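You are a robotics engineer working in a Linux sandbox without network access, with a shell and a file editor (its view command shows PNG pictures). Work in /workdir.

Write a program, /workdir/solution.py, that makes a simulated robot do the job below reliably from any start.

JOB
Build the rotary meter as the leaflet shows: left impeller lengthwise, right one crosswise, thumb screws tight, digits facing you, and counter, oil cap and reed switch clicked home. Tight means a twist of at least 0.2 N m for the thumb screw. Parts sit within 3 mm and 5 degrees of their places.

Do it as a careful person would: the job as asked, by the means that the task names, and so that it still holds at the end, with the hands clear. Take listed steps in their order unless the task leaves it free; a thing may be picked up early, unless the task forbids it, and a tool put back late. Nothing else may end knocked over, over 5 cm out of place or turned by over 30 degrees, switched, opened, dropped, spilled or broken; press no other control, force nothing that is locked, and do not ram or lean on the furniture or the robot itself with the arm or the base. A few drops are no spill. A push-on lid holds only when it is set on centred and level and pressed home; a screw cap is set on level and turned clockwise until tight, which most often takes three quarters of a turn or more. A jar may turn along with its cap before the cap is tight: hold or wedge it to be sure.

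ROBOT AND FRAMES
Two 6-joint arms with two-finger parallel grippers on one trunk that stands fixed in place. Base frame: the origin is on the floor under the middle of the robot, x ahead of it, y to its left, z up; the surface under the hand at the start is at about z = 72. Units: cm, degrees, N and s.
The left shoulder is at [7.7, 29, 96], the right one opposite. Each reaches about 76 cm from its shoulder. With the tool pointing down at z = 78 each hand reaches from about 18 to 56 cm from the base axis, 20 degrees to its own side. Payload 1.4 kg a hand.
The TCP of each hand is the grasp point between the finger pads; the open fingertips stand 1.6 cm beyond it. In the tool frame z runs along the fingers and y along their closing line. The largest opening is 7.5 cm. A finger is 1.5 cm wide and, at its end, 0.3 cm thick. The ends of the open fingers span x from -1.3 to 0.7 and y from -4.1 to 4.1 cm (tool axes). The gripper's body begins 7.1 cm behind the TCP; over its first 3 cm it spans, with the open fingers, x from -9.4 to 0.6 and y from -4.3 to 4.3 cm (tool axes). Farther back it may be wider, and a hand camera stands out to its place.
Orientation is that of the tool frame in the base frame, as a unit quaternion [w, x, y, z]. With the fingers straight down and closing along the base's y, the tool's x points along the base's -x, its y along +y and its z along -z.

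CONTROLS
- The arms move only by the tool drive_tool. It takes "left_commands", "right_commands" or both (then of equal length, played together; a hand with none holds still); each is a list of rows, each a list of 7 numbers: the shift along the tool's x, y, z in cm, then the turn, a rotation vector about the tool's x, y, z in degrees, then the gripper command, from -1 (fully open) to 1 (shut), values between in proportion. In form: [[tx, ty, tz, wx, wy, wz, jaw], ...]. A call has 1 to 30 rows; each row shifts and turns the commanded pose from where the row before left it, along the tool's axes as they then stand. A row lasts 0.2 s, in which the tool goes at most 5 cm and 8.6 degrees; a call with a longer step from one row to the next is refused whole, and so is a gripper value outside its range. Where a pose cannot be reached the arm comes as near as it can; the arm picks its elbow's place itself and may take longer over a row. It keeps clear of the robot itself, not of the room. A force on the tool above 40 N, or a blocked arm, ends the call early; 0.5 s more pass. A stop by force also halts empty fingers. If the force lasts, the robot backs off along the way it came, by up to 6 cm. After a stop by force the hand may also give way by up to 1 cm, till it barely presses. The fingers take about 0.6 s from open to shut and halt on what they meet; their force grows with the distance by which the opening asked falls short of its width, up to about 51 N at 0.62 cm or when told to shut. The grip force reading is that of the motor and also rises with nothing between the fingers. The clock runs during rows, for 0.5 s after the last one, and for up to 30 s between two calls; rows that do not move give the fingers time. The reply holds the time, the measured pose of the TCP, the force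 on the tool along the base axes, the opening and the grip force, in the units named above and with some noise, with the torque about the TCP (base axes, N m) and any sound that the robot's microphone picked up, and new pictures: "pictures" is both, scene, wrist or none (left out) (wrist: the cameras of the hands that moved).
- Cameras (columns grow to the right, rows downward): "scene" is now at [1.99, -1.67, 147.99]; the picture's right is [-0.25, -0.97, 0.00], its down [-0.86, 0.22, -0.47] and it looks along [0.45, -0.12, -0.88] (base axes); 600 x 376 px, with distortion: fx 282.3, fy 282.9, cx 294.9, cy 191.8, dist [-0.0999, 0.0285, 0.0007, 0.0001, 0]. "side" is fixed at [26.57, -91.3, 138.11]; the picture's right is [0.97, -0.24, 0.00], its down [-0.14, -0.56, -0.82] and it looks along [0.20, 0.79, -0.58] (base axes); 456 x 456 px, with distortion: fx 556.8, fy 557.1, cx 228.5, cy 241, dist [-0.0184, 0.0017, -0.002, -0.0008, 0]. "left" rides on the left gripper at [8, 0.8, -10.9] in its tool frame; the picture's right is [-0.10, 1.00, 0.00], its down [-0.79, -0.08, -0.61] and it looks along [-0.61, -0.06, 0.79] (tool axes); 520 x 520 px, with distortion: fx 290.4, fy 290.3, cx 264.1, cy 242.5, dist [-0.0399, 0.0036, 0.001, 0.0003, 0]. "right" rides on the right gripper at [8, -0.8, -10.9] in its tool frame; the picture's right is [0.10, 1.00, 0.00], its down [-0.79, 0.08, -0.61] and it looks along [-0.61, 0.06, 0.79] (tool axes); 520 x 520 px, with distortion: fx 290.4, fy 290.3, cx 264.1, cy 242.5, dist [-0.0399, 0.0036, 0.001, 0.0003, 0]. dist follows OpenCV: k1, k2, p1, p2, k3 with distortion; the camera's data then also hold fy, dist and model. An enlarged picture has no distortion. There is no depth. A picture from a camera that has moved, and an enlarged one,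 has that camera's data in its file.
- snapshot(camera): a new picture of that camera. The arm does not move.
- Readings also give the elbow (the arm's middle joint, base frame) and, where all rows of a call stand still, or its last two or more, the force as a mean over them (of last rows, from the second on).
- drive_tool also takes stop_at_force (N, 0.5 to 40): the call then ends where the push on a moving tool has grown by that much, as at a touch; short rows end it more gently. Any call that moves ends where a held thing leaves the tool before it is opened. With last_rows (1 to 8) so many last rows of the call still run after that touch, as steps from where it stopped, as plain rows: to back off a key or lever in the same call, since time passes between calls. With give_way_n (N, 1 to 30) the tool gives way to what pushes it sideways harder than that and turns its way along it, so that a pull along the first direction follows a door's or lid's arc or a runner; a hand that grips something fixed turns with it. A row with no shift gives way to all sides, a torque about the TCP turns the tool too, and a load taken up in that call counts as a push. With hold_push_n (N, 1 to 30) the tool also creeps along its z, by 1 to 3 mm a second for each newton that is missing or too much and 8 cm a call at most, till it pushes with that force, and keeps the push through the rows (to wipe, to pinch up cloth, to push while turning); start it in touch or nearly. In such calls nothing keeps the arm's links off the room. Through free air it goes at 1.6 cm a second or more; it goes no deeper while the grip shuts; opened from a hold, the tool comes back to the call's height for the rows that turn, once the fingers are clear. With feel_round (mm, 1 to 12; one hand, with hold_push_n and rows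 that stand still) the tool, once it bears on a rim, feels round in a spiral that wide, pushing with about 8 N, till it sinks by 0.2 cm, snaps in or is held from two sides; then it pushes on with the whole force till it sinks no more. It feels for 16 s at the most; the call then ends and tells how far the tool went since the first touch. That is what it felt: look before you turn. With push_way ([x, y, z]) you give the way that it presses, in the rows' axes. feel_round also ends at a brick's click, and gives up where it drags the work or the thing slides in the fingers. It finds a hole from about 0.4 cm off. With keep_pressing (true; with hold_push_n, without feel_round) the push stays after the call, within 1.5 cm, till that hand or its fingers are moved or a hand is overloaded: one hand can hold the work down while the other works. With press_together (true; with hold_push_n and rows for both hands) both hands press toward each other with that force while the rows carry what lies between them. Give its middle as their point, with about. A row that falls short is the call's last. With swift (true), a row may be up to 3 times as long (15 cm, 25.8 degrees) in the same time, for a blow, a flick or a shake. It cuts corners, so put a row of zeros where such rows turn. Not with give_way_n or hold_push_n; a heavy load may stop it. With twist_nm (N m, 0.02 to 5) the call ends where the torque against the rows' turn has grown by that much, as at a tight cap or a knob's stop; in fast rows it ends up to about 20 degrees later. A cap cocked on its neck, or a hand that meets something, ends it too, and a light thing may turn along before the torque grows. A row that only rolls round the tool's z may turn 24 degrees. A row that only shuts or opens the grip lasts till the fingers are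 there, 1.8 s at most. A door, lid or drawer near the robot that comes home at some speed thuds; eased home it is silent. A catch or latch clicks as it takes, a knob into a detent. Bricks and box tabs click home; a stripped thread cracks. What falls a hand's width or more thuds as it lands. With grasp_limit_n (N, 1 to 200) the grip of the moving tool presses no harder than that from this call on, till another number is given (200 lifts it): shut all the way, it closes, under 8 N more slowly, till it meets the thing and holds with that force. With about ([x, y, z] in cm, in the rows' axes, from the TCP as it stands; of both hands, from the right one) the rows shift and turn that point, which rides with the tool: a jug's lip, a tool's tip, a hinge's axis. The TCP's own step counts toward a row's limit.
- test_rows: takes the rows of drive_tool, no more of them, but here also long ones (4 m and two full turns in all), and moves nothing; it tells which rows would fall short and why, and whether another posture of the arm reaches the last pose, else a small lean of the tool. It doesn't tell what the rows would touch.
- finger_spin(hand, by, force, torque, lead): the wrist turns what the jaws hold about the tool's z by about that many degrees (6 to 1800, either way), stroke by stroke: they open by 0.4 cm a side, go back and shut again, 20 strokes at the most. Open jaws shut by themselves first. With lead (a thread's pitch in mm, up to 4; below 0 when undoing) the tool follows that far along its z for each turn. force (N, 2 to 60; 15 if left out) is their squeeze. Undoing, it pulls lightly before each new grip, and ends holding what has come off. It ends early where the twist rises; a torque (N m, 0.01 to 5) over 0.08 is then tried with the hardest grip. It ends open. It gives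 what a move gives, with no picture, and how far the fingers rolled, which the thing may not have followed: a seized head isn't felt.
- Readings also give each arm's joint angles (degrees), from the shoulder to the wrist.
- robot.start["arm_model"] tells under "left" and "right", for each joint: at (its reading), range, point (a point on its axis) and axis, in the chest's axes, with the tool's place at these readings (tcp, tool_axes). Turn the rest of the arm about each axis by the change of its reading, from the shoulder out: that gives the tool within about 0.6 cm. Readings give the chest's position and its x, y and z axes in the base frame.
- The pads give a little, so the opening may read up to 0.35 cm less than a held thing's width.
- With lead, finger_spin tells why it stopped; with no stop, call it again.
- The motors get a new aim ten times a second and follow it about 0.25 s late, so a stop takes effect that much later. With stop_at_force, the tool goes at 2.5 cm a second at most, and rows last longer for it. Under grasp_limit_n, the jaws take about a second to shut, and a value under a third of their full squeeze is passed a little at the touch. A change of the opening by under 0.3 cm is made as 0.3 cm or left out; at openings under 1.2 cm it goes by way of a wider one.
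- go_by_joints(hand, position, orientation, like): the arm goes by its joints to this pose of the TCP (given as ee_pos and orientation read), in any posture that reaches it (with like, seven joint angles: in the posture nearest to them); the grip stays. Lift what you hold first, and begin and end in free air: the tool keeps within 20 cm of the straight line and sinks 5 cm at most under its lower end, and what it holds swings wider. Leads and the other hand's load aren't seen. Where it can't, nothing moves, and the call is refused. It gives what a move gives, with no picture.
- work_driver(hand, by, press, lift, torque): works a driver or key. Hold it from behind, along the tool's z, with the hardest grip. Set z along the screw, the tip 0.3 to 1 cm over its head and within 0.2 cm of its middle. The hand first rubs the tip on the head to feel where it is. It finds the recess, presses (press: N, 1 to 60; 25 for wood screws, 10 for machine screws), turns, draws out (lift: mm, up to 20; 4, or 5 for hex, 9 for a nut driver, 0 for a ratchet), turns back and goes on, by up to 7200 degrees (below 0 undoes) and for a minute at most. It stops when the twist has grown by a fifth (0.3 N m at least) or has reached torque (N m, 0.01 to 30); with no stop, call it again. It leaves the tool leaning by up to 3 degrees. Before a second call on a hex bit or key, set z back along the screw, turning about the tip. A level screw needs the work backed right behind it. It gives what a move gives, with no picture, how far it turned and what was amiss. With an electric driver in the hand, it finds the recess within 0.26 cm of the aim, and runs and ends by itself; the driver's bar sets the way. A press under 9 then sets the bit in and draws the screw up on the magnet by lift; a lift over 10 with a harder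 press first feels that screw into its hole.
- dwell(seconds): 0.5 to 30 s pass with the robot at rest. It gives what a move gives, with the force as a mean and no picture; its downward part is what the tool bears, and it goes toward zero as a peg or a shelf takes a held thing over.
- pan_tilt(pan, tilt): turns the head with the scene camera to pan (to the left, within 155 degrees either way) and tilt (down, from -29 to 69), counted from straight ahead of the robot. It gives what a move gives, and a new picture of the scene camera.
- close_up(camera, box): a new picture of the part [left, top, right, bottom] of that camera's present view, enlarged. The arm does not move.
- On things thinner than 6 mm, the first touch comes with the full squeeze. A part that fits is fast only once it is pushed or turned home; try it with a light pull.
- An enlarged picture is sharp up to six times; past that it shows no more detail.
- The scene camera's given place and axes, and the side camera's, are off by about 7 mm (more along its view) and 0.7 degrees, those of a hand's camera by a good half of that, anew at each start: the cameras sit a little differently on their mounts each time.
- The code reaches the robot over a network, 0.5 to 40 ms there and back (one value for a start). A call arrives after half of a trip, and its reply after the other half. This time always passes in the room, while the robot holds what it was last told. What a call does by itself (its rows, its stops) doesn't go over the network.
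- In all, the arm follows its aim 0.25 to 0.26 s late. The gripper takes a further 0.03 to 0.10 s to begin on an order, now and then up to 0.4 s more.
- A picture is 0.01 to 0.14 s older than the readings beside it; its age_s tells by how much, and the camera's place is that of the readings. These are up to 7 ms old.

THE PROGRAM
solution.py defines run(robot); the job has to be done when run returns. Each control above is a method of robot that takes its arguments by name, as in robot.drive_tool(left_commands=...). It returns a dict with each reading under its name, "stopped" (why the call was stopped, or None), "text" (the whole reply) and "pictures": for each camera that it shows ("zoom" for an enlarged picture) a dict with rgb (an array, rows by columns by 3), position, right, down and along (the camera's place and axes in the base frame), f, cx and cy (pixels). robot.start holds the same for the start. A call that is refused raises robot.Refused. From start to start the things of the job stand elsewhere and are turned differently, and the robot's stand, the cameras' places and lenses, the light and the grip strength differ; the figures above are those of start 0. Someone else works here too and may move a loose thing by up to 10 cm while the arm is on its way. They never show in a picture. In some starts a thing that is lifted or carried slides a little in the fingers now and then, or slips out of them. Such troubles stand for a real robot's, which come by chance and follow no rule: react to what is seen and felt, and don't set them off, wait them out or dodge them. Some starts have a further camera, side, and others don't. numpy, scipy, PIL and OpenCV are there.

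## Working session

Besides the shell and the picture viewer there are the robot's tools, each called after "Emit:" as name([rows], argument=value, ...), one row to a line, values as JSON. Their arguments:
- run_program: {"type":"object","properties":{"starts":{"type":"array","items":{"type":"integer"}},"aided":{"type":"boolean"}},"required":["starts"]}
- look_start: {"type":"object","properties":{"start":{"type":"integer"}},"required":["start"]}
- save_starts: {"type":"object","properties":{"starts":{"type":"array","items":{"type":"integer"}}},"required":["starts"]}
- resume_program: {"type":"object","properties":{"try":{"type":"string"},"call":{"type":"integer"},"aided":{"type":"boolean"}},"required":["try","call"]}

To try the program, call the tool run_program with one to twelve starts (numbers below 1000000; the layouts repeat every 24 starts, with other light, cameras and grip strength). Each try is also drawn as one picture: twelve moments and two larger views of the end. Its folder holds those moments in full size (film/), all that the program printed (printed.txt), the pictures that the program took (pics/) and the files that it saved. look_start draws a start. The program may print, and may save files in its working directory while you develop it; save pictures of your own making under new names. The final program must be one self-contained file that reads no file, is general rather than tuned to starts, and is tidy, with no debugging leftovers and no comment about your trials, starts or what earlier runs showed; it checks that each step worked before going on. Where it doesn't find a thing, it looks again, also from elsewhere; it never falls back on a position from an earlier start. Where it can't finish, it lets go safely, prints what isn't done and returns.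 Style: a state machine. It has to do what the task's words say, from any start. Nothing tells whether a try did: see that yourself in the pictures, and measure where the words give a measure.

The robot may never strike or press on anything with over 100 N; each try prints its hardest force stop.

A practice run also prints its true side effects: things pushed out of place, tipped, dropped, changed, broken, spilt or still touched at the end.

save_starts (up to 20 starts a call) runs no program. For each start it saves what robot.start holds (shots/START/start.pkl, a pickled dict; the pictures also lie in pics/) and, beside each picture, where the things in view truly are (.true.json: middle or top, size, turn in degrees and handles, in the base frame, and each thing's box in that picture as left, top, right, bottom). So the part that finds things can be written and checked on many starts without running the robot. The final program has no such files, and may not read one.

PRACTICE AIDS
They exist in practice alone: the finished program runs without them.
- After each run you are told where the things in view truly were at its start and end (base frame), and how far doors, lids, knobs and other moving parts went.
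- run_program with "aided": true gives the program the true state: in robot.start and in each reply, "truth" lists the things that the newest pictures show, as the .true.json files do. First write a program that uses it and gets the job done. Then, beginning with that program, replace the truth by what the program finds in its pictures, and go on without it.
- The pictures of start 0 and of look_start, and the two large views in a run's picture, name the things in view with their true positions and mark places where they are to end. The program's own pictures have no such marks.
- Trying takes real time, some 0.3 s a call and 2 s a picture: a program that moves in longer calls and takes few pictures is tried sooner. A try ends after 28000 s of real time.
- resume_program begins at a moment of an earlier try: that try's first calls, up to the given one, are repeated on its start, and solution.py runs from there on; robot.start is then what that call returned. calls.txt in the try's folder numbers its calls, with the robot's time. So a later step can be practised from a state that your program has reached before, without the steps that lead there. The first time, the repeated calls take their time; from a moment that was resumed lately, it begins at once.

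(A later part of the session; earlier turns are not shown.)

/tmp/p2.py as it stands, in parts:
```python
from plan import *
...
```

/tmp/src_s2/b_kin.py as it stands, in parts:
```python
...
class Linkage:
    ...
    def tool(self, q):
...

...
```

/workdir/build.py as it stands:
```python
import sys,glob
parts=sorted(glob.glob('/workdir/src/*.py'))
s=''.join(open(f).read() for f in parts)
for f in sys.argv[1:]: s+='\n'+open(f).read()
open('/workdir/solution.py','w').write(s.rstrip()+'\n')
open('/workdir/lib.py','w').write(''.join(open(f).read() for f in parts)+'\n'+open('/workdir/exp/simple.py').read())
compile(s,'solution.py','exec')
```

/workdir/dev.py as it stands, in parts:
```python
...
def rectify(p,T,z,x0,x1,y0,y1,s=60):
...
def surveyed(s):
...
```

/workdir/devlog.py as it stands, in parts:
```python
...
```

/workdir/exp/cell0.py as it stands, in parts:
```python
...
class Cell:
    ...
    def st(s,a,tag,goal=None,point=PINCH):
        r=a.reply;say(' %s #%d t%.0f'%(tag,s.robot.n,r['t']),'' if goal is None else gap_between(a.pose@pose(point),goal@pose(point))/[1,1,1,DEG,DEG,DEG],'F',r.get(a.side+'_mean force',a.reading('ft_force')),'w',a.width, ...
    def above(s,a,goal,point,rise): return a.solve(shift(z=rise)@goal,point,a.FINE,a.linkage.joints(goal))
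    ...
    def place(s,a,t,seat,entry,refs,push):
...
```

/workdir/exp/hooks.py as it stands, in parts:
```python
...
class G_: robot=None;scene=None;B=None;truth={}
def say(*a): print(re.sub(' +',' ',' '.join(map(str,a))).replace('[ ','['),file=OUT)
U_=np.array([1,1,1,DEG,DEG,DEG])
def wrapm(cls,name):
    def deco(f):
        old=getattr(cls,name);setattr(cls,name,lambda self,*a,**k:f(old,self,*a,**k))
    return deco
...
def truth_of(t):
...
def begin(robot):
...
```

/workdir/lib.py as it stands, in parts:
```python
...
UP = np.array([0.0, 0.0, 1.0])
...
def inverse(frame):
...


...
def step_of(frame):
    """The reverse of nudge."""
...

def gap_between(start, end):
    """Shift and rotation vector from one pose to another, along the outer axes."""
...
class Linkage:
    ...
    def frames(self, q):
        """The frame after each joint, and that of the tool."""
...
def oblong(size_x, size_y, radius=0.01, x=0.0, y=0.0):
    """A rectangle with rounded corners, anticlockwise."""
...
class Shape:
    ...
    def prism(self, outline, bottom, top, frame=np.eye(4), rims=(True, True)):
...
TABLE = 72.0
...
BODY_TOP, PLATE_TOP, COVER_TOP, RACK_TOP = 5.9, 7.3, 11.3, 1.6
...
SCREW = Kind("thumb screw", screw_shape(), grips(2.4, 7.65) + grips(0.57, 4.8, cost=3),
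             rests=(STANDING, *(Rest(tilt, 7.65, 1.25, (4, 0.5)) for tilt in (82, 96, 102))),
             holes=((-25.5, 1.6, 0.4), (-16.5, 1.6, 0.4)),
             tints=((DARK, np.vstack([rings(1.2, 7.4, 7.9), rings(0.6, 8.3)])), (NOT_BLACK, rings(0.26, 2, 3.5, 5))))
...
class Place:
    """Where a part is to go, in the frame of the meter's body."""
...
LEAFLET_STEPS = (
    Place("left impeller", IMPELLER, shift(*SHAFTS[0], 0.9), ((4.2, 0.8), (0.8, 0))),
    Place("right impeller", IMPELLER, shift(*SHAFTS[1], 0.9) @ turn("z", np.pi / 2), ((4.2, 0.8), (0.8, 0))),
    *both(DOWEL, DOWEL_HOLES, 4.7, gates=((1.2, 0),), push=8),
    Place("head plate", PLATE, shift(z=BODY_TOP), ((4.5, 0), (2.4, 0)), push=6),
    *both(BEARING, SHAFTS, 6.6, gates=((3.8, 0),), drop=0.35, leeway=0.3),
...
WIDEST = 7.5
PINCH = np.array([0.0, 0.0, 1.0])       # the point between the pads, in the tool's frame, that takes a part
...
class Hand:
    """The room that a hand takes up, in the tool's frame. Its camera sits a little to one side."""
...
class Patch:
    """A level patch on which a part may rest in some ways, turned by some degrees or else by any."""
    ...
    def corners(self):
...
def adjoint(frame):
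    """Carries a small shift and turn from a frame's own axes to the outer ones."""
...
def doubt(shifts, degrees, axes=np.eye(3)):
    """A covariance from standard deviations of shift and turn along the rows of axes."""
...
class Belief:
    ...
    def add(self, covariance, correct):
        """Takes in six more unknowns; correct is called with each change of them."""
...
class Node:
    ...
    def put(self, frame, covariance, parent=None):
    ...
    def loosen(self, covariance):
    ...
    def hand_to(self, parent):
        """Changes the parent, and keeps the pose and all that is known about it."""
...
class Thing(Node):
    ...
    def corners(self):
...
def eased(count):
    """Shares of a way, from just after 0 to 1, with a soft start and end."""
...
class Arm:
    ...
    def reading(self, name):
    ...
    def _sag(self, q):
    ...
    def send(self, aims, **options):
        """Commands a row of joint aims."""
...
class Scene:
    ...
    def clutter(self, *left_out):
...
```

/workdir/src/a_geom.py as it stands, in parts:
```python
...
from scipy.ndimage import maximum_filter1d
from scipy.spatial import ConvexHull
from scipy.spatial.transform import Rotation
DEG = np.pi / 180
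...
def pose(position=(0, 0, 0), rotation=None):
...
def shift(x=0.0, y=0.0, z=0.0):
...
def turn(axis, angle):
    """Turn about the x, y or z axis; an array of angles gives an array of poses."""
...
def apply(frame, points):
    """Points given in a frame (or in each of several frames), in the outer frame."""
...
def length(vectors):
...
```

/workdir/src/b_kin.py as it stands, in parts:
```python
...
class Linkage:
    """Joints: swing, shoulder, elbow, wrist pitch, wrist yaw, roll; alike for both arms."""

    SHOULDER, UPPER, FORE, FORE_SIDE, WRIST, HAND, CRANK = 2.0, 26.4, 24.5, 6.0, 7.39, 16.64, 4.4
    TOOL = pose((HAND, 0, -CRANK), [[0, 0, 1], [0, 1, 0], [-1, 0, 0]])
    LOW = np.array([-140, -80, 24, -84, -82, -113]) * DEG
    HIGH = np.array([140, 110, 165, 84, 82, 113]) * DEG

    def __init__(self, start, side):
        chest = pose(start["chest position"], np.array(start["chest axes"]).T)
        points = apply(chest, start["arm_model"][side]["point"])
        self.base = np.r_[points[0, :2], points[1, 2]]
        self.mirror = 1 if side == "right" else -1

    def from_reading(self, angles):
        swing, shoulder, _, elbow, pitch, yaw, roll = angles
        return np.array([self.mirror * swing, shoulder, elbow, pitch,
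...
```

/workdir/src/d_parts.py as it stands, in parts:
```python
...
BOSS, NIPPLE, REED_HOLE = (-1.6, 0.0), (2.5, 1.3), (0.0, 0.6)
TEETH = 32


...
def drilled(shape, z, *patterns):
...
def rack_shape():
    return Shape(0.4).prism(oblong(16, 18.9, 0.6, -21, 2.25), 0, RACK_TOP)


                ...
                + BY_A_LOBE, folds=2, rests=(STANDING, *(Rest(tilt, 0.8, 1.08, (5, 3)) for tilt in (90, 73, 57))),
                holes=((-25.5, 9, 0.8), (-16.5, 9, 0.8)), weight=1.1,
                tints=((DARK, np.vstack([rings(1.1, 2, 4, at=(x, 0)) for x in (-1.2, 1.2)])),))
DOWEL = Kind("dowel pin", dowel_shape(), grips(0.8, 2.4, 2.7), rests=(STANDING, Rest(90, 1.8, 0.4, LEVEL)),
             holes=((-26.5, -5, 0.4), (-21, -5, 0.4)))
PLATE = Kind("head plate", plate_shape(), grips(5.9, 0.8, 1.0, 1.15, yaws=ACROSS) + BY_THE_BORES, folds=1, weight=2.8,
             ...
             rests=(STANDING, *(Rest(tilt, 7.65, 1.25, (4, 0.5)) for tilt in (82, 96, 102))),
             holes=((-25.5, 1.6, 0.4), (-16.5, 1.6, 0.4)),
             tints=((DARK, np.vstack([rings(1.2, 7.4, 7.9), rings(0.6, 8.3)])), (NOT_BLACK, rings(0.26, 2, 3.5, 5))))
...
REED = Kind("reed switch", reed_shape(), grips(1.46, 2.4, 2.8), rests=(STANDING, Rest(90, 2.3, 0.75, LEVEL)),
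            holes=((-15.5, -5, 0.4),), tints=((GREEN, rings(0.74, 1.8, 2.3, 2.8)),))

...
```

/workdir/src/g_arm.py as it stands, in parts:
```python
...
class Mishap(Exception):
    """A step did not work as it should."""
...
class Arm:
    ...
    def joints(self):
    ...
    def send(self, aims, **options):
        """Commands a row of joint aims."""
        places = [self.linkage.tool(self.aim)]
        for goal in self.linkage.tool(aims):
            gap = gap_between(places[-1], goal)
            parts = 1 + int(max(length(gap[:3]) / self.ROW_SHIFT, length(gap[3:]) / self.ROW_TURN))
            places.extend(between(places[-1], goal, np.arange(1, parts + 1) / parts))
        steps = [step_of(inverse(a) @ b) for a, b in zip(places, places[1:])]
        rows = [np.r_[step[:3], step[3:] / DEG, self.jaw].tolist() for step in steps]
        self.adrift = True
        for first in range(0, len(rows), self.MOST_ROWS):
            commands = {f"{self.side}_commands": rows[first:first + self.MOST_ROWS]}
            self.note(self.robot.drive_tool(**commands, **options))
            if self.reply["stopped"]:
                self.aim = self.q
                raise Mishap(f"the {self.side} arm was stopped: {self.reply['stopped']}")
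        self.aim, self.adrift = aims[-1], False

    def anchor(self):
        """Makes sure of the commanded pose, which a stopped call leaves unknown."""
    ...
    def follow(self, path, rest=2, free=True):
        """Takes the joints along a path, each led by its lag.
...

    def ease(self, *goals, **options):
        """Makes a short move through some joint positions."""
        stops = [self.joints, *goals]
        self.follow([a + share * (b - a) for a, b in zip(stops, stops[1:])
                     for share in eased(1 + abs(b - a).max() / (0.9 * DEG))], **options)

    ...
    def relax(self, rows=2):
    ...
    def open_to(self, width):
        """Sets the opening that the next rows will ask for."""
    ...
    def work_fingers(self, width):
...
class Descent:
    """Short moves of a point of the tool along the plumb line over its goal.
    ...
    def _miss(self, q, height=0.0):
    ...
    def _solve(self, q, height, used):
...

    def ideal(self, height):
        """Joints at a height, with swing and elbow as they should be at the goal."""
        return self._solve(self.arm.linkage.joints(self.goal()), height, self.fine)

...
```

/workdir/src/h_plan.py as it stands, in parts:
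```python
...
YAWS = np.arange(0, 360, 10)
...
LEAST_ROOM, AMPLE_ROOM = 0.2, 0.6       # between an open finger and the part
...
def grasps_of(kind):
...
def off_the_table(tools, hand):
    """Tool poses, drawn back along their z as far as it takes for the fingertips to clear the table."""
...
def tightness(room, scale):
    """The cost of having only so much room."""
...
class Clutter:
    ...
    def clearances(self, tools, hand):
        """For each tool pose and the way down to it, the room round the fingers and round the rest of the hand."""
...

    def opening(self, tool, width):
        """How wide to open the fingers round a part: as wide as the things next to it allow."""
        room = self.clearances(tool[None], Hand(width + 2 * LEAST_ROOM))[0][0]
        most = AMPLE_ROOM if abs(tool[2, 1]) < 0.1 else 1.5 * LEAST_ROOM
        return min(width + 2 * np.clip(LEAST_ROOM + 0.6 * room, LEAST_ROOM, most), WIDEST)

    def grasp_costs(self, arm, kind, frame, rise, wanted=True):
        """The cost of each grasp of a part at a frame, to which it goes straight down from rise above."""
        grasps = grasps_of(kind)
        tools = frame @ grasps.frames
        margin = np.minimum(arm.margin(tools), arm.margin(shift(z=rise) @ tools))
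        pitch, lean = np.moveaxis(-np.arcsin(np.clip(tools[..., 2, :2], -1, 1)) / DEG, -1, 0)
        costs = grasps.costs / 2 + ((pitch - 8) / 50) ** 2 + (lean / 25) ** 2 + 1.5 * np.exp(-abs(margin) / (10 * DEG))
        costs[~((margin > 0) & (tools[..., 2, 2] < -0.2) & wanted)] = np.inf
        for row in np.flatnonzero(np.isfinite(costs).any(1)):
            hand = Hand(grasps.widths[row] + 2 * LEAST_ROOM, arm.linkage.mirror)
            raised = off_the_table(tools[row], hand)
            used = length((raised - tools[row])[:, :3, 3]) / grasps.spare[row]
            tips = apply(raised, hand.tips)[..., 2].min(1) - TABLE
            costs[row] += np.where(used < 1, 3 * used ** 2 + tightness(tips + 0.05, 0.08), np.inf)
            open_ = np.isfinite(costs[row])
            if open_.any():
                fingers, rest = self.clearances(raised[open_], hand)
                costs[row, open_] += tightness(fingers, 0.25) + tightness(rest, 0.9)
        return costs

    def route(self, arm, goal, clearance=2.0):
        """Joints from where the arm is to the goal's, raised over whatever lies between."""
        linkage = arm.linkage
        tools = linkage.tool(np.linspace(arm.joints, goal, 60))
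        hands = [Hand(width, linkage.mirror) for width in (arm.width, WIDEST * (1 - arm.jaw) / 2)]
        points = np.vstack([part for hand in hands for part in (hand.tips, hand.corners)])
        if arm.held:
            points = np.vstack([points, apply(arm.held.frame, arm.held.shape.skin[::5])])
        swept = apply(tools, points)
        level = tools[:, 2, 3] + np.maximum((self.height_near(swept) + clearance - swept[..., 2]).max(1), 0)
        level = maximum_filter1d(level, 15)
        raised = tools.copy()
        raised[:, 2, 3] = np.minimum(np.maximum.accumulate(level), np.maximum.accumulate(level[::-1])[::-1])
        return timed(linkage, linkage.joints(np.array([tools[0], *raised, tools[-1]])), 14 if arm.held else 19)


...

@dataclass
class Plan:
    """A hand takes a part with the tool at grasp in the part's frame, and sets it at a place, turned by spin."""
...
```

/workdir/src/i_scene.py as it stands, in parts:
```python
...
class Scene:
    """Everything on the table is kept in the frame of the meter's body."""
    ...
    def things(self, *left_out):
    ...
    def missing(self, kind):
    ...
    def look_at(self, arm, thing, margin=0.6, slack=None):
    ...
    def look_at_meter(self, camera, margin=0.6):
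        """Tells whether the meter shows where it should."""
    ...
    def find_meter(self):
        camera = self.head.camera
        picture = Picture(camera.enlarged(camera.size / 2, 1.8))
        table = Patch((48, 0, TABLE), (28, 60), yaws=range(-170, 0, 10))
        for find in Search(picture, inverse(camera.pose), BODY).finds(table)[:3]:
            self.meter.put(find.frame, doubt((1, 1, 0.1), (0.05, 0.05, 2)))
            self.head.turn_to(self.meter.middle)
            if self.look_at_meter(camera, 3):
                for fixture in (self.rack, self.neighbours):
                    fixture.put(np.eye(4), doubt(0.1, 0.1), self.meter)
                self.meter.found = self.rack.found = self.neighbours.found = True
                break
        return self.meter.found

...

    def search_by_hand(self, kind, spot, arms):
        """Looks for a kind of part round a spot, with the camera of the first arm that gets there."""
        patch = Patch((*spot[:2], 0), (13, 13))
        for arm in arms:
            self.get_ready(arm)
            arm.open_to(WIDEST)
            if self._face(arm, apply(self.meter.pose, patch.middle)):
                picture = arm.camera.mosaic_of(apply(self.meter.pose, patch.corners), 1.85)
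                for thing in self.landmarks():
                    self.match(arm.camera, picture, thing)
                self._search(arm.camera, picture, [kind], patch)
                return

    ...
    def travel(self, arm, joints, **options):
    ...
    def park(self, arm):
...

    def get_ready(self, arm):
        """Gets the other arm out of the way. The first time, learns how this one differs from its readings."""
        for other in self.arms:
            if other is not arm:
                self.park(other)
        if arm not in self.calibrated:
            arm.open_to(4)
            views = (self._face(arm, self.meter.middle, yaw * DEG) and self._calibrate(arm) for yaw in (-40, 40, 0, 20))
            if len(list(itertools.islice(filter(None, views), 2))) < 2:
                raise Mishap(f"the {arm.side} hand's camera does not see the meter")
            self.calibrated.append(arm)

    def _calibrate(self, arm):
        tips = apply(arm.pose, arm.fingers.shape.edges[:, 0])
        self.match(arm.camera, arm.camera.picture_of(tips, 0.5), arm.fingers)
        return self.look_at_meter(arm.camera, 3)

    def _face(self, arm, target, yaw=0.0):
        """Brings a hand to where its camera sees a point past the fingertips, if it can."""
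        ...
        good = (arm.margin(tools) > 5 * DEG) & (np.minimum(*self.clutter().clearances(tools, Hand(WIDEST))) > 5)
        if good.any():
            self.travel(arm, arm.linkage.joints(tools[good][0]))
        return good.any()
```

```bash
cd /workdir && kill -- -$(cat /tmp/bash_jobs.1000/cc9f8016d9e5/pid); python3 - <<'E'
s=open('src/h_plan.py').read()
a=s.index('    def grasp_costs(');b=s.index('    def route(')
s=s[:a]+s[b:]
s=s.replace('''    def opening(self''','''    def room(self, points, above=0.2):
        """How far, seen from above, points lie from all that rises higher than so much over the table."""
        return KDTree(self.points[self.points[:, 2] > TABLE + above, :2]).query(points[..., :2])[0]

    def opening(self''')
a=s.index('@dataclass\nclass Plan')
s=s[:a]+'''class Access:
    """The cost of each grasp, by each arm, of a part at a frame, to which the hand goes down from rise above.

    The room that a row of grasps has among the clutter is counted in only when that row is checked.
    """

    def __init__(self, arms, clutter, kind, frame, rise):
        self.arms, self.clutter, self.grasps = arms, clutter, grasps_of(kind)
        self.tools = frame @ self.grasps.frames
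        self.costs = np.full((len(arms), *self.grasps.costs.shape), np.inf)
        self.checked = set()
        usable = np.isfinite(self.grasps.costs) & (self.tools[..., 2, 2] < -0.2)
        tools = self.tools[usable]
        pitch, lean = -np.arcsin(tools[:, 2, :2].T) / DEG
        for arm, costs in zip(arms, self.costs):
            margin = np.minimum(arm.margin(tools), arm.margin(shift(z=rise) @ tools))
            costs[usable] = (self.grasps.costs[usable] / 2 + ((pitch - 8) / 50) ** 2 + (lean / 25) ** 2
                             + np.where(margin > 0, 1.5 * np.exp(-abs(margin) / (10 * DEG)), np.inf))

    def check(self, side, row):
        """Tells whether the row was still to be checked."""
        costs = self.costs[side, row]
        usable = np.isfinite(costs)
        if (side, row) in self.checked or not usable.any():
            return False
        self.checked.add((side, row))
        hand = Hand(self.grasps.widths[row] + 2 * LEAST_ROOM, self.arms[side].linkage.mirror)
        tools = off_the_table(self.tools[row, usable], hand)
        drawn_back = length((tools - self.tools[row, usable])[:, :3, 3]) / self.grasps.spare[row]
        tips = apply(tools, hand.tips)[..., 2].min(1) - TABLE
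        fingers, rest = self.clutter.clearances(tools, hand)
        costs[usable] += (np.where(drawn_back < 1, 3 * drawn_back ** 2, np.inf)
                          + tightness(tips + 0.05, 0.08) + tightness(fingers, 0.25) + tightness(rest, 0.9))
        return True

    def least(self):
        while self.check(*np.unravel_index(self.costs.argmin(), self.costs.shape)[:2]):
            pass
        return self.costs.min()


@dataclass
class Plan:
    """A hand takes a part with the tool at grasp in the part's frame, and sets it at a place, turned by spin."""

    cost: float
    arm: Arm
    part: Thing
    grasp: np.ndarray
    width: float
    place: Place
    spin: np.ndarray


def cheapest(plans):
    return min(plans, key=lambda plan: plan.cost)


class Planner:
    """Finds the cheapest way to bring a part to a place: at once, or by setting it down and taking it anew."""

    DETOUR = 3.0

    def __init__(self, arms, clutter, meter, part):
        self.arms, self.clutter, self.meter, self.part = arms, clutter, meter, part
        self.grasps = grasps_of(part.kind)
        self.taking = Access(arms, clutter, part.kind, part.pose, 2.5)

    def plan(self, place):
        setting = self._access(place)
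        direct = self._best(self.taking, setting, place)
        if direct.cost < self.DETOUR + self.taking.least() + setting.least() + 0.7:
            return direct
        return cheapest([direct, *self.detours(place)])

    def detours(self, place):
        """Ways by a spare place, until one is found that can hardly be bettered."""
        setting = self._access(place)
        least = self.DETOUR + self.taking.least() + setting.least()
        best = np.inf
        for count, spare in enumerate(self._spare_places()):
            if best <= least + 1 + 0.05 * count:
                return
            resting = self._access(spare)
            detour = self._best(self.taking, resting, spare)
            detour.cost += self.DETOUR + self._best(resting, setting, place).cost
            best = min(best, detour.cost)
            yield detour

    def _access(self, place):
        frame = shift(z=place.drop) @ self.meter @ place.frame
        return Access(self.arms, self.clutter, place.kind, frame, place.entry + 1.5)

    def _best(self, taking, setting, place):
        """Grasps that differ by a turn after which the part looks the same are one and the same hold."""
        period = self.grasps.period
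        ends = [end.costs.reshape(*end.costs.shape[:2], -1, period) for end in (taking, setting)]
        while True:
            total = ends[0].min(2) + ends[1].min(2)
            side, row, phase = np.unravel_index(total.argmin(), total.shape)
            if not (taking.check(side, row) or setting.check(side, row)):
                break
        first, last = (costs[side, row, :, phase].argmin() * period + phase for costs in ends)
        return Plan(total.min(), self.arms[side], self.part, self.grasps.frames[row, first], self.grasps.widths[row],
                    place, turn("z", (YAWS[last] - YAWS[first]) * DEG))

    def _spare_places(self):
        """Empty holes of the rack, then free spots of the mat that both hands reach well."""
        kind, room = self.part.kind, self.clutter.room
        for hole in kind.holes:
            if room(apply(self.meter, hole), RACK_TOP + 0.5) > length(kind.shape.corners[:, :2]).max() + 0.5:
                yield Place("rack", kind, shift(*hole), ((RACK_TOP - hole[2], 0),))
        spots = np.array(list(itertools.product(range(-28, 29, 2), range(-18, 13, 2), (0,))))
        points = apply(self.meter, spots)
        awkward = np.max([abs(length((points - arm.linkage.base)[:, :2]) - 40) for arm in self.arms], 0)
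        awkward += 5 * np.maximum(kind.shape.radius + 3 - room(points), 0)
        rest = kind.rests[bool(kind.holes)]
        for _ in range(5):
            spot = spots[awkward.argmin()]
            awkward[length(spots - spot) < 7] = np.inf
            for frame in turn("z", np.arange(0, 360, 30 if rest.lying or kind.folds else 360) * DEG) @ rest.frame:
                frame = pose(spot - apply(frame, kind.shape.middle) * (1, 1, 0)) @ frame
                if room(apply(self.meter @ frame, kind.shape.skin)).min() > 1.2:
                    yield Place("mat", kind, frame, leeway=0.6, push=0)


'''
open('src/h_plan.py','w').write(s)
s=open('src/a_geom.py').read().replace("import ConvexHull","import ConvexHull, KDTree");open('src/a_geom.py','w').write(s)
E
python3 build.py; cat > psum.py <<'E'
import sys,re
for l in [*open('/tmp/pa.txt'),*open('/tmp/pb.txt')]:
    a=l.split(' ',2);print(a[0],a[1],'|'.join(x.strip() for x in a[2].split('|') if float(re.search(r' [LR](\S+)',x)[1])>2.5))
E
(timeout 500 ./py plan.py 0 1 2 3 4 5 6 7 8 9 10 11 > /tmp/pa.txt & timeout 500 ./py plan.py 12 13 14 15 16 17 18 20 21 22 23 > /tmp/pb.txt; wait); python3 psum.py
```

```text
0 40s bea L4.4 p30/30|scr L11.3 p10/18 ->mat
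1 45s imp R8.0 p20/20 ->mat|imp L95.0 p60/60 ->mat|imp L5.5 p15/75|scr R10.8 p16/12 ->mat
2 36s imp R5.2 p35/54|cov R4.2 p19/19 ->mat|scr L3.2 p35/59
3 19s imp R10.0 p36/35 ->mat|imp R2.6 p45/45|pla R6.9 p35/35 ->mat|cov R4.7 p10/10 ->mat
4 28s pla R4.6 p19/19|scr R10.3 p17/12 ->mat
5 27s 
6 36s scr L9.2 p33/12 ->mat
7 20s cou L2.8 p45/45
8 33s pla R3.8 p30/30|scr R7.2 p18/28 ->mat|swi R7.4 p25/75
9 16s pla L2.7 p35/35|swi L3.5 p50/50
10 77s imp L7.1 p30/30 ->mat|imp L7.9 p40/40 ->mat|swi L13.5 p32/24 ->mat|swi L3.5 p15/75
11 29s bea L8.6 p0/0 ->mat|swi L5.9 p54/54
12 80s pla R6.4 p4/5 ->mat|scr L5.3 p10/27 ->mat|scr L8.7 p14/13 ->mat
13 24s scr R4.7 p50/54
14 55s imp R9.5 p45/45 ->mat|imp L4.1 p19/69|scr L9.1 p19/17 ->mat
15 65s pla R5.2 p4/4 ->mat|cov R3.7 p4/4 ->mat|scr L4.2 p26/74|scr L8.6 p11/22 ->mat|swi L4.3 p40/49
16 26s scr R6.8 p11/12 ->mat
17 30s imp L7.6 p19/20 ->mat
18 23s pla R7.1 p34/34 ->mat|bea R2.6 p24/24|bea R5.0 p45/45
20 19s scr L8.7 p30/74
21 19s 
22 22s pla R6.0 p19/19 ->mat
23 37s imp L7.9 p13/15 ->mat|imp R3.8 p40/49|pla R5.1 p4/5 ->mat
```

```bash
cd /workdir
python3 - <<'E'
s=open('src/g_arm.py').read()
a=s.index('    def ideal(')
s=s[:a]+'''    def ideal(self, height, level=0.0):
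        """Joints at a height, with swing and elbow as they should be at a level."""
        return self._solve(self.arm.linkage.joints(shift(z=level) @ self.goal()), height, self.fine)

    def plumb(self, height):
        """Joints at a height, with swing and elbow as they are."""
        return self._solve(self.arm.joints, height, self.fine)

    def dipped(self, height):
        """Joints at a height that is reached by the shoulder alone."""
        return self._solve(self.arm.joints, height, [1])

    def square(self, height, level, degrees):
        """Sets swing and elbow, at a height, so that the tool will be turned right at a level."""
        for _ in range(3):
            miss = self._miss(self.plumb(level))[3:] / DEG
            if length(miss[:2]) < degrees and abs(miss[2]) < 4 * degrees:
                break
            self.arm.ease(self.ideal(height, level))

    def line_up(self, level, above, look, tolerance):
        """Goes so far above a level that the shoulder alone will take the point down onto the line there."""
        self.arm.ease(self._solve(self.plumb(level), level + above, [1]))
        for count in range(3):
            look()
            if not self.trim(level, tolerance * (1 + 0.3 * count)):
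                break

    def trim(self, level, tolerance):
        """Corrects the lining up by the wrist. Tells whether that was needed."""
        for count in range(6):
            wanted, now = self.plumb(level), self.arm.joints
            if length(self._miss(self.dipped(level), level)[:3]) < tolerance and abs(wanted[5] - now[5]) < 0.6 * DEG:
                return count > 0
            wanted[1] = now[1]
            self.arm.follow([wanted])
        return True


'''
s=s.replace('''    def ease(self, *goals, **options):
        """Makes a short move through some joint positions."""''','''    def ease(self, *goals, pace=0.9, **options):
        """Makes a short move through some joint positions, at so many degrees a row."""''').replace("(0.9 * DEG))], **options)","(pace * DEG))], **options)")
s=s.replace('''        places = [self.linkage.tool(self.aim)]
''','''        aims = np.clip(aims, self.linkage.LOW - self.linkage.BEYOND, self.linkage.HIGH + self.linkage.BEYOND)
        places = [self.linkage.tool(self.aim)]
''')
open('src/g_arm.py','w').write(s)
s=open('src/b_kin.py').read()
s=s.replace('''113]) * DEG

    def __init__''','''113]) * DEG
    BEYOND = np.array([5, 5, 6, 3.5, 5, 4.5]) * DEG     # so far the aims may lie outside that working range

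    def __init__''')
open('src/b_kin.py','w').write(s)
E
cat > src/j_transfer.py <<'E'
# ---------------------------------------------------------------------------
# One hand takes one part and sets it at one place
# ---------------------------------------------------------------------------

class Transfer:
    HOPS = ((0, 0), (0, 0), (0.17, 0), (-0.17, 0), (0, 0.17), (0, -0.17))     # where to try when a part won't go in

    def __init__(self, scene, plan):
        self.scene, self.plan = scene, plan
        self.arm, self.part, self.place = plan.arm, plan.part, plan.place
        self.opening = WIDEST
        self.hop = (0, 0)

    @property
    def holding(self):
        return -0.45 < self.arm.width - self.plan.width < 0.45 and self.arm.width > 0.15

    @property
    def seat(self):
        return self.scene.meter.pose @ self.place.frame @ self.plan.spin

    def _tool_at_part(self):
        return off_the_table(self.part.pose @ self.plan.grasp, Hand(self.opening))

    def _tool_at_place(self):
        return shift(*self.hop) @ self.seat @ inverse(self.part.frame)

    def _descent(self, goal, point):
        exact = self.part.kind.folds or abs(self.plan.grasp[2, 2]) < 0.8
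        return Descent(self.arm, goal, point, roll=bool(exact))

    def _setting(self, level=0.0):
        return self._descent(self._tool_at_place, apply(self.part.frame, level * UP))

    def _overhang(self, tool):
        """By how much the part rises over the fingertips."""
        return self.part.corners[:, 2].max() - apply(tool, Hand(self.opening).tips)[:, 2].min()

    def approach(self):
        """Hovers over the part. Tells whether it shows there."""
        arm, part = self.arm, self.part
        self.scene.make_way_for(arm)
        self.opening = self.scene.clutter(part).opening(part.pose @ self.plan.grasp, self.plan.width)
        arm.open_to(self.plan.width + 2.5)
        descent = self._descent(self._tool_at_part, PINCH)
        self.scene.travel(arm, descent.ideal(self._overhang(self._tool_at_part()) + 2.2))
        return self.scene.look_at(arm, part, 1.8, doubt((0.6, 0.6, 0.05), (1, 1, 8), part.pose[:3, :3]))

    def surround(self):
        """Lowers the open fingers to both sides of the part."""
        arm, part = self.arm, self.part
        descent, top = self._descent(self._tool_at_part, PINCH), self._overhang(self._tool_at_part())

        def look():
            if not self.scene.look_at(arm, part, 0.8):
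                raise Mishap(f"the {part.kind.name} is no longer where it was")

        arm.open_to(self.opening)
        descent.square(top + 1.7, 0, 1.5)
        if top > 1.3:
            descent.line_up(top - 0.3, 0.8, look, 0.17)
        descent.line_up(0, 0.5 if top > 1.3 else top + 0.5, look, 0.1)
        for _ in range(3):
            if descent.height > 0.1:
                arm.ease(descent.dipped(0))
        if descent.height > 0.35:
            raise Mishap(f"the fingers do not get down to the {part.kind.name}")

    def grip(self):
        arm, part = self.arm, self.part
        arm.work_fingers(0)
        if not self.holding:
            arm.work_fingers(self.opening)
            raise Mishap(f"the fingers missed the {part.kind.name}")
        part.hand_to(arm)
        part.built, arm.held = False, part
        part.frame[1, 3] -= apply(part.frame @ self.plan.grasp, PINCH)[1]
        part.loosen(self._slip(1))

    def _slip(self, size):
        """By how much the part may shift and turn about the point where it is pinched."""
        change = adjoint(inverse(self.part.frame) @ pose(PINCH))
        return size ** 2 * change @ doubt((0.06, 0.06, 0.06), (1.5, 2, 2)) @ change.T

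    def _look_at_held(self, slip=4):
        if not self.holding or not self.scene.look_at(self.arm, self.part, 0.7, self._slip(slip)):
            raise Mishap(f"the {self.part.kind.name} is not in the fingers as it was")

    def lift(self):
        start = self.arm.pose
        self.arm.ease(self._descent(lambda: start, self.part.frame[:3, 3]).plumb(2.5), pace=0.6)
        self._look_at_held()

    def carry(self):
        place = self.place
        self.hop = (0, 0)
        self.scene.travel(self.arm, self._setting().ideal(place.entry + self._lead() + 2, place.entry / 2))
        self.part.loosen(self._slip(0.3))
        self._look_at_held()
        self._look_at_place()

    def _lead(self):
        """By how much the part's foot is ahead of the level of it that threads in first."""
        return self.place.gates[0][1] if self.place.gates else 0.0

    def _look_at_place(self):
        if self.place in LEAFLET_STEPS and not self.scene.look_at_meter(self.arm.camera):
            raise Mishap("the hand's camera does not see the meter")
        if self.place.name == "rack":
            self.scene.look_at(self.arm, self.scene.rack)

    def insert(self):
        place, arm = self.place, self.arm
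        self._setting().square(place.entry + self._lead() + 1.6, 0.6 * place.entry, 1.0)
        for height, level in place.gates:
            self._thread(height, level)
        descent = self._setting()
        if not place.clicks:
            for _ in range(3):
                if descent.height > place.drop + 0.15:
                    arm.ease(descent.plumb(place.drop or -0.2), pace=0.45, free=False)
                if place.push and descent.height > place.drop + place.leeway:
                    arm.press(place.push, descent.point, 2)
                if descent.height < place.drop + place.leeway:
                    return
            raise Mishap(f"the {place.kind.name} sticks {descent.height:.1f} cm above its place")

    def _thread(self, height, level):
        """Gets a level of the part through the gate at a height."""
        place, arm = self.place, self.arm
        for self.hop in self.HOPS:
            descent = self._setting(level)
            descent.line_up(height, 0.7, self._look_at_both, 0.07)
            arm.heard_click = False
            arm.ease(descent.dipped(height), descent.plumb(height - 0.8), free=False)
            if descent.height > height - 0.3:
                arm.press(3 if place.push else 1.5, descent.point, 2 if place.push else 0)
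            if descent.height < height - 0.3:
                return
            arm.ease(descent.dipped(height + 1.2))
        raise Mishap(f"the {place.kind.name} does not go in")

    def _look_at_both(self):
        self._look_at_held(2)
        self._look_at_place()

    def press_home(self):
        place, arm, descent = self.place, self.arm, self._setting()
        for force in (10, 15, 22, 30) if place.clicks else (place.push,):
            if force and not place.drop and not (place.clicks and arm.heard_click):
                arm.press(force, descent.point)
        arm.relax()
        if place.clicks and not arm.heard_click:
            raise Mishap(f"the {place.kind.name} does not click home")

    def release(self):
        arm, part = self.arm, self.part
        self.opening = max(self.scene.clutter().opening(arm.pose, self.plan.width), 1.5)
        part.put(self.place.frame @ self.plan.spin, doubt((0.05, 0.05, 0.15), (1.5, 1.5, 3)), self.scene.meter)
        arm.held = None
        arm.work_fingers(self.opening)
        self.withdraw()

    def withdraw(self):
        start = self.arm.pose
        self.arm.ease(self._descent(lambda: start, PINCH).plumb(max(self._overhang(start), 0) + 1.2))

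    def is_seated(self):
        scene, part = self.scene, self.part
        self._look_at_place()
        if not scene.look_at(self.arm, part, 1.2, doubt((0.15, 0.15, 0.6), (3, 3, 6))):
            part.found = False
            return False
        gap = gap_between(self.seat, part.pose)
        return length(gap[:3]) < 0.27 and length(gap[3:5]) < 4.5 * DEG and (not part.kind.folds or abs(gap[5]) < 4 * DEG)


E
cat > src/k_job.py <<'E'
# ---------------------------------------------------------------------------
# The job, as a state machine
# ---------------------------------------------------------------------------

State = enum.Enum("State", "FIND_METER SURVEY CALIBRATE CHOOSE SEARCH APPROACH GRASP LIFT CARRY INSERT PRESS "
                           "RELEASE CHECK TIGHTEN RECOVER GIVE_UP FINISH DONE")


class Job:
    """Each state is a method of the same name, which returns the next state."""

    MOST_SETBACKS = 6       # for each step of the leaflet

    def __init__(self, robot):
        self.robot, self.scene = robot, Scene(robot)
        self.steps = list(LEAFLET_STEPS)
        self.setbacks = 0
        self.transfer = None

    def run(self, state=State.FIND_METER):
        while state is not State.DONE:
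            try:
                state = getattr(self, state.name.lower())()
            except (Mishap, self.robot.Refused) as mishap:
                state = self._set_back(mishap, State.RECOVER) if state is not State.GIVE_UP else State.DONE
        if self.steps:
            print("Not done:", ", ".join(place.name for place in self.steps))

    def _set_back(self, reason, state):
        print(f"Setback: {reason}")
        self.setbacks += 1
        return state if self.setbacks < self.MOST_SETBACKS else State.GIVE_UP

    def _step_done(self):
        self.steps.pop(0)
        self.setbacks = 0
        return State.CHOOSE if self.steps else State.FINISH

    def find_meter(self):
        for arm in self.scene.arms:
            self.scene.park(arm)
            arm.anchor()
        return State.SURVEY if self.scene.find_meter() else State.GIVE_UP

    def survey(self):
        self.scene.survey()
        return State.CALIBRATE

    def calibrate(self):
        for arm in self.scene.arms:
            self.scene.calibrate(arm)
        return State.CHOOSE

    def choose(self):
        scene, place = self.scene, self.steps[0]
        parts = [part for part in scene.things() if part.kind is place.kind and not part.built]
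        if not parts:
            return State.SEARCH
        plan = cheapest([Planner(scene.arms, scene.clutter(part), scene.meter.pose, part).plan(place) for part in parts])
        if not np.isfinite(plan.cost):
            return self._set_back(f"no hand gets at the {place.kind.name}", State.SURVEY)
        self.transfer = Transfer(scene, plan)
        return State.APPROACH

    def search(self):
        scene, kind = self.scene, self.steps[0].kind
        part = scene.missing(kind)[0]
        for spot in (apply(part.frame, kind.shape.middle), (0, 9), (-21, 14)):
            if not part.found:
                scene.search_by_hand(kind, spot)
        return State.CHOOSE if part.found else self._set_back(f"the {kind.name} is not to be seen", State.SURVEY)

    def approach(self):
        part = self.transfer.part
        before = part.pose
        if not self.transfer.approach():
            part.found = False
            return self._set_back(f"the {part.kind.name} is not where it was seen", State.SEARCH)
        gap = gap_between(before, part.pose)
        return State.GRASP if length(gap[:3]) < 0.8 and length(gap[3:]) < 8 * DEG else State.CHOOSE

    def grasp(self):
        self.transfer.surround()
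        self.transfer.grip()
        return State.LIFT

    def lift(self):
        self.transfer.lift()
        return State.CARRY

    def carry(self):
        self.transfer.carry()
        return State.INSERT

    def insert(self):
        self.transfer.insert()
        return State.PRESS

    def press(self):
        self.transfer.press_home()
        return State.RELEASE

    def release(self):
        self.transfer.release()
        return State.CHECK

    def check(self):
        place, part = self.transfer.place, self.transfer.part
        seated = self.transfer.is_seated()
        if place is not self.steps[0]:
            return State.CHOOSE
        if not seated:
            return self._set_back(f"the {place.name} does not sit right", State.CHOOSE)
        part.built = True
        return State.TIGHTEN if part.kind is SCREW else self._step_done()

    def tighten(self):
        return self._step_done()

    def recover(self):
        for arm in self.scene.arms:
            if arm.adrift:
                arm.anchor()
        transfer = self.transfer
        if transfer and transfer.arm.held:
            if transfer.holding:
                return State.LIFT
            transfer.part.hand_to(self.scene.meter)
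            transfer.part.found, transfer.arm.held = False, None
            return State.SURVEY
        return State.CALIBRATE

    def give_up(self):
        return State.DONE

    def finish(self):
        for arm in self.scene.arms:
            self.scene.park(arm)
        return State.DONE


def run(robot):
    Job(robot).run()
E
python3 - <<'E'
s=open('/workdir/src/i_scene.py').read()
a=s.index('    def get_ready(');b=s.index('    def _calibrate(')
s=s[:a]+'''    def make_way_for(self, arm):
        for other in self.arms:
            if other is not arm:
                self.park(other)

    def calibrate(self, arm):
        """Learns, from two views of the meter, how an arm and its camera differ from their readings."""
        if arm not in self.calibrated:
            arm.open_to(4)
            views = (self._face(arm, self.meter.middle, yaw * DEG) and self._take_bearings(arm)
                     for yaw in (-40, 40, 0, 20, -20))
            if len(list(itertools.islice(filter(None, views), 2))) < 2:
                raise Mishap(f"the {arm.side} hand's camera does not see the meter")
            self.calibrated.append(arm)

'''+s[b:].replace('def _calibrate','def _take_bearings').replace("        if good.any():\n","        if good.any():\n            self.make_way_for(arm)\n")
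s=s.replace('''    def search_by_hand(self, kind, spot, arms):
        """Looks for a kind of part round a spot, with the camera of the first arm that gets there."""
        patch = Patch((*spot[:2], 0), (13, 13))
        for arm in arms:
            self.get_ready(arm)
            arm.open_to(WIDEST)
            if self._face(arm, apply(self.meter.pose, patch.middle)):
''','''    def search_by_hand(self, kind, spot):
        """Looks for a kind of part round a spot, with the camera of the nearest hand that gets there."""
        patch = Patch((*spot[:2], 0), (13, 13))
        target = apply(self.meter.pose, patch.middle)
        for arm in sorted(self.arms, key=lambda arm: length(arm.linkage.base - target)):
            arm.open_to(WIDEST)
            if self._face(arm, target):
''')
open('/workdir/src/i_scene.py','w').write(s)
E
./py - <<'E'
from dev import *
p=surveyed(5);cv2.imwrite('/tmp/m.png',np.hstack([rectify(q,q.T,1.6,-30,-12,-8,13,40) for q in (surveyed(1),surveyed(10))]))
E
```

```text
(no output)
```

View /tmp/m.png

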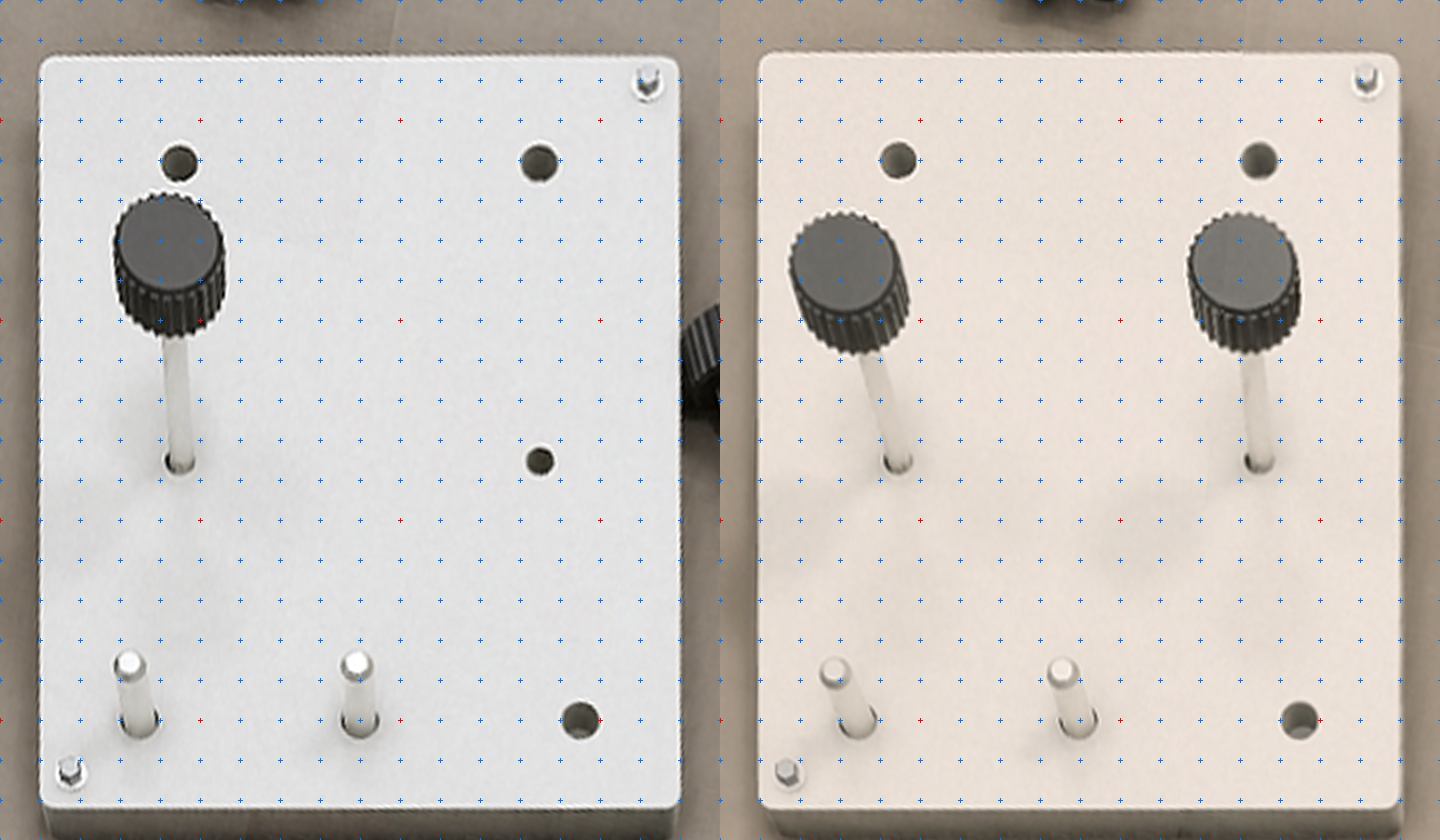

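```bash
cd /workdir && python3 - <<'E'
s=open('src/d_parts.py').read()
s=s.replace('''    return Shape(0.4).prism(oblong(16, 18.9, 0.6, -21, 2.25), 0, RACK_TOP)
''','''    shape = Shape(0.3).prism(oblong(16, 18.9, 0.45, -21, 2.25), 0, RACK_TOP)
    holes = ((0.44, RACKED_IMPELLERS), (0.36, RACKED_SCREWS), (0.47, RACKED_DOWELS + RACKED_REED))
    return drilled(shape, RACK_TOP, *((radius, np.array(places)[:, :2]) for radius, places in holes))
''')
s=s.replace("TEETH = 32\n","""RACKED_IMPELLERS, RACKED_SCREWS = ((-25.5, 9, 0.8), (-16.5, 9, 0.8)), ((-25.5, 1.5, 0.4), (-16.5, 1.5, 0.4))
RACKED_DOWELS, RACKED_REED = ((-26.5, -5, 0.4), (-21, -5, 0.4)), ((-15.5, -5, 0.4),)
TEETH = 32
""")
s=s.replace("holes=((-25.5, 9, 0.8), (-16.5, 9, 0.8))","holes=RACKED_IMPELLERS").replace("holes=((-26.5, -5, 0.4), (-21, -5, 0.4))","holes=RACKED_DOWELS").replace("holes=((-25.5, 1.6, 0.4), (-16.5, 1.6, 0.4))","holes=RACKED_SCREWS").replace("holes=((-15.5, -5, 0.4),)","holes=RACKED_REED")
open('src/d_parts.py','w').write(s)
s=open('src/i_scene.py').read()
s=s.replace("fixture.put(np.eye(4), doubt(0.1, 0.1), self.meter)","fixture.put(np.eye(4), doubt(0.02, 0.02), self.meter)")
open('src/i_scene.py','w').write(s)
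E
cat >> exp/hooks.py <<'E'
def stamp(a=None):
    r=G_.robot.last;return '#%d t%.0f'%(G_.robot.n,G_.t)
G_.t=0
@wrapm(Arm,'note')
def _(old,a,reply):
    old(a,reply);G_.t=reply['t'];extra=[l for l in reply['text'].split('\n') if not l.startswith(('left','right','t:','chest','head p'))]
    if extra: say('\tTEXT',stamp(),extra)
@wrapm(Arm,'press')
def _(old,a,force,point,shake=0.):
    p=apply(a.pose,point);old(a,force,point,shake);say('\tpress',force,shake,stamp(),apply(a.pose,point)-p,'F',a.reading('ft_force'))
@wrapm(Descent,'trim')
def _(old,d,level,tol):
    e=d._miss(d.dipped(level),level);n=G_.robot.n;r=old(d,level,tol)
    say('\ttrim',level,'x%d'%(G_.robot.n-n),e[:2],d._miss(d.dipped(level),level)/U_,'h%.2f'%d.height);return r
@wrapm(Descent,'square')
def _(old,d,h,level,deg):
    n=G_.robot.n;old(d,h,level,deg)
    if G_.robot.n>n: say('\tsquare x%d'%(G_.robot.n-n),d._miss(d.plumb(level))[3:]/DEG)
@wrapm(Transfer,'__init__')
def _(old,t,scene,p):
    old(t,scene,p);k=p.arm.linkage
    say('PLAN',p.part.kind.name,'->',p.place.name,p.arm.side,'c%.1f w%.2f'%(p.cost,p.width),'pinch',apply(p.grasp,PINCH),'rel%.0f'%(np.arctan2(-p.grasp[2,0],-p.grasp[2,2])/DEG),(k.joints(p.part.pose@p.grasp)/DEG).round(),(k.joints(t.seat@p.grasp)/DEG).round())
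@wrapm(Job,'_set_back')
def _(old,j,reason,state): say('SETBACK',stamp(),reason);return old(j,reason,state)
def hook_state(name):
    @wrapm(Job,name)
    def _(old,j):
        c=time.process_time();say(name.upper(),stamp());r=old(j);t=j.transfer
        if name in('lift',): say('\tin hand',step_of(t.part.frame@t.plan.grasp)/U_,'w',t.arm.width,truth_of(t.part))
        if name in('insert','press','check'): say('\t=',t.place.name,gap_between(t.seat,t.part.pose)/U_,truth_of(t.part))
        if time.process_time()-c>8: say('\tcpu %.0f'%(time.process_time()-c))
        return r
for st_ in State:
    if st_ is not State.DONE: hook_state(st_.name.lower())
print_=print
def print(*a,**k):
    if k: print_(*a,**k)
    elif not str(a[0]).startswith('Setback'): say('PRINT',*a)
def run(robot):
    robot=begin(robot)
    try: Job(robot).run();say('END',stamp(),'cpu %.0f'%time.process_time())
    except Exception: say(traceback.format_exc())
E
cat > exp/t1.py <<'E'
def tighten(j):
    s=j.scene;part=j.transfer.part;seated=s.meter.pose@j.transfer.place.frame@shift(z=-1)
    A=Access(s.arms,s.clutter(part),SCREW,seated,3);W=6
    while True:
        tot=sum(np.roll(A.costs,k,2) for k in range(-W,W+1))/(2*W+1);side,row,col=np.unravel_index(tot.argmin(),tot.shape)
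        if not A.check(side,row): break
    part.put(j.transfer.place.frame,doubt((.05,.05,.3),1),s.meter)
    a=s.arms[side];G=A.grasps.frames[row,(col+W)%36];t=Transfer(s,Plan(tot.min(),a,part,G,2.4,j.transfer.place,np.eye(4)))
    t.approach();t.surround()
    def path(angles): return a.linkage.joints(pose(part.pose[:3,3],seated[:3,:3])@turn('z',angles*DEG)@G)
    hot=0
    for i in range(40):
        a.open_to(0);a.send([a.q+a._sag(a.q)]*5,grasp_limit_n=25);w=a.width
        a.follow(path(-20*W*eased(21)),rest=1,free=False);tq=a.reading('wrist_torque');lag=(a.aim-a.q)/DEG;F=a.reading('ft_force')
        say('stroke',i,stamp(),w,'T',tq,'F',F,lag,truth_of(part))
        a.relax();a.work_fingers(4)
        hot=hot+1 if abs(tq[2])>.45 else 0
        if hot>1: break
        a.follow(path(-20*W*(1-eased(21))))
        part.loosen(doubt((0,0,.05),0));s.look_at(a,part,1);d=t._descent(t._tool_at_part,PINCH);d.trim(0,.2)
        if abs(d.height)>.2: a.ease(d.dipped(0))
    a.send([a.aim],grasp_limit_n=200);t.withdraw()
    return j._step_done()
Job.tighten=tighten
E
python3 build.py devlog.py exp/simple.py exp/t1.py exp/hooks.py
```

```text
(no output)
```

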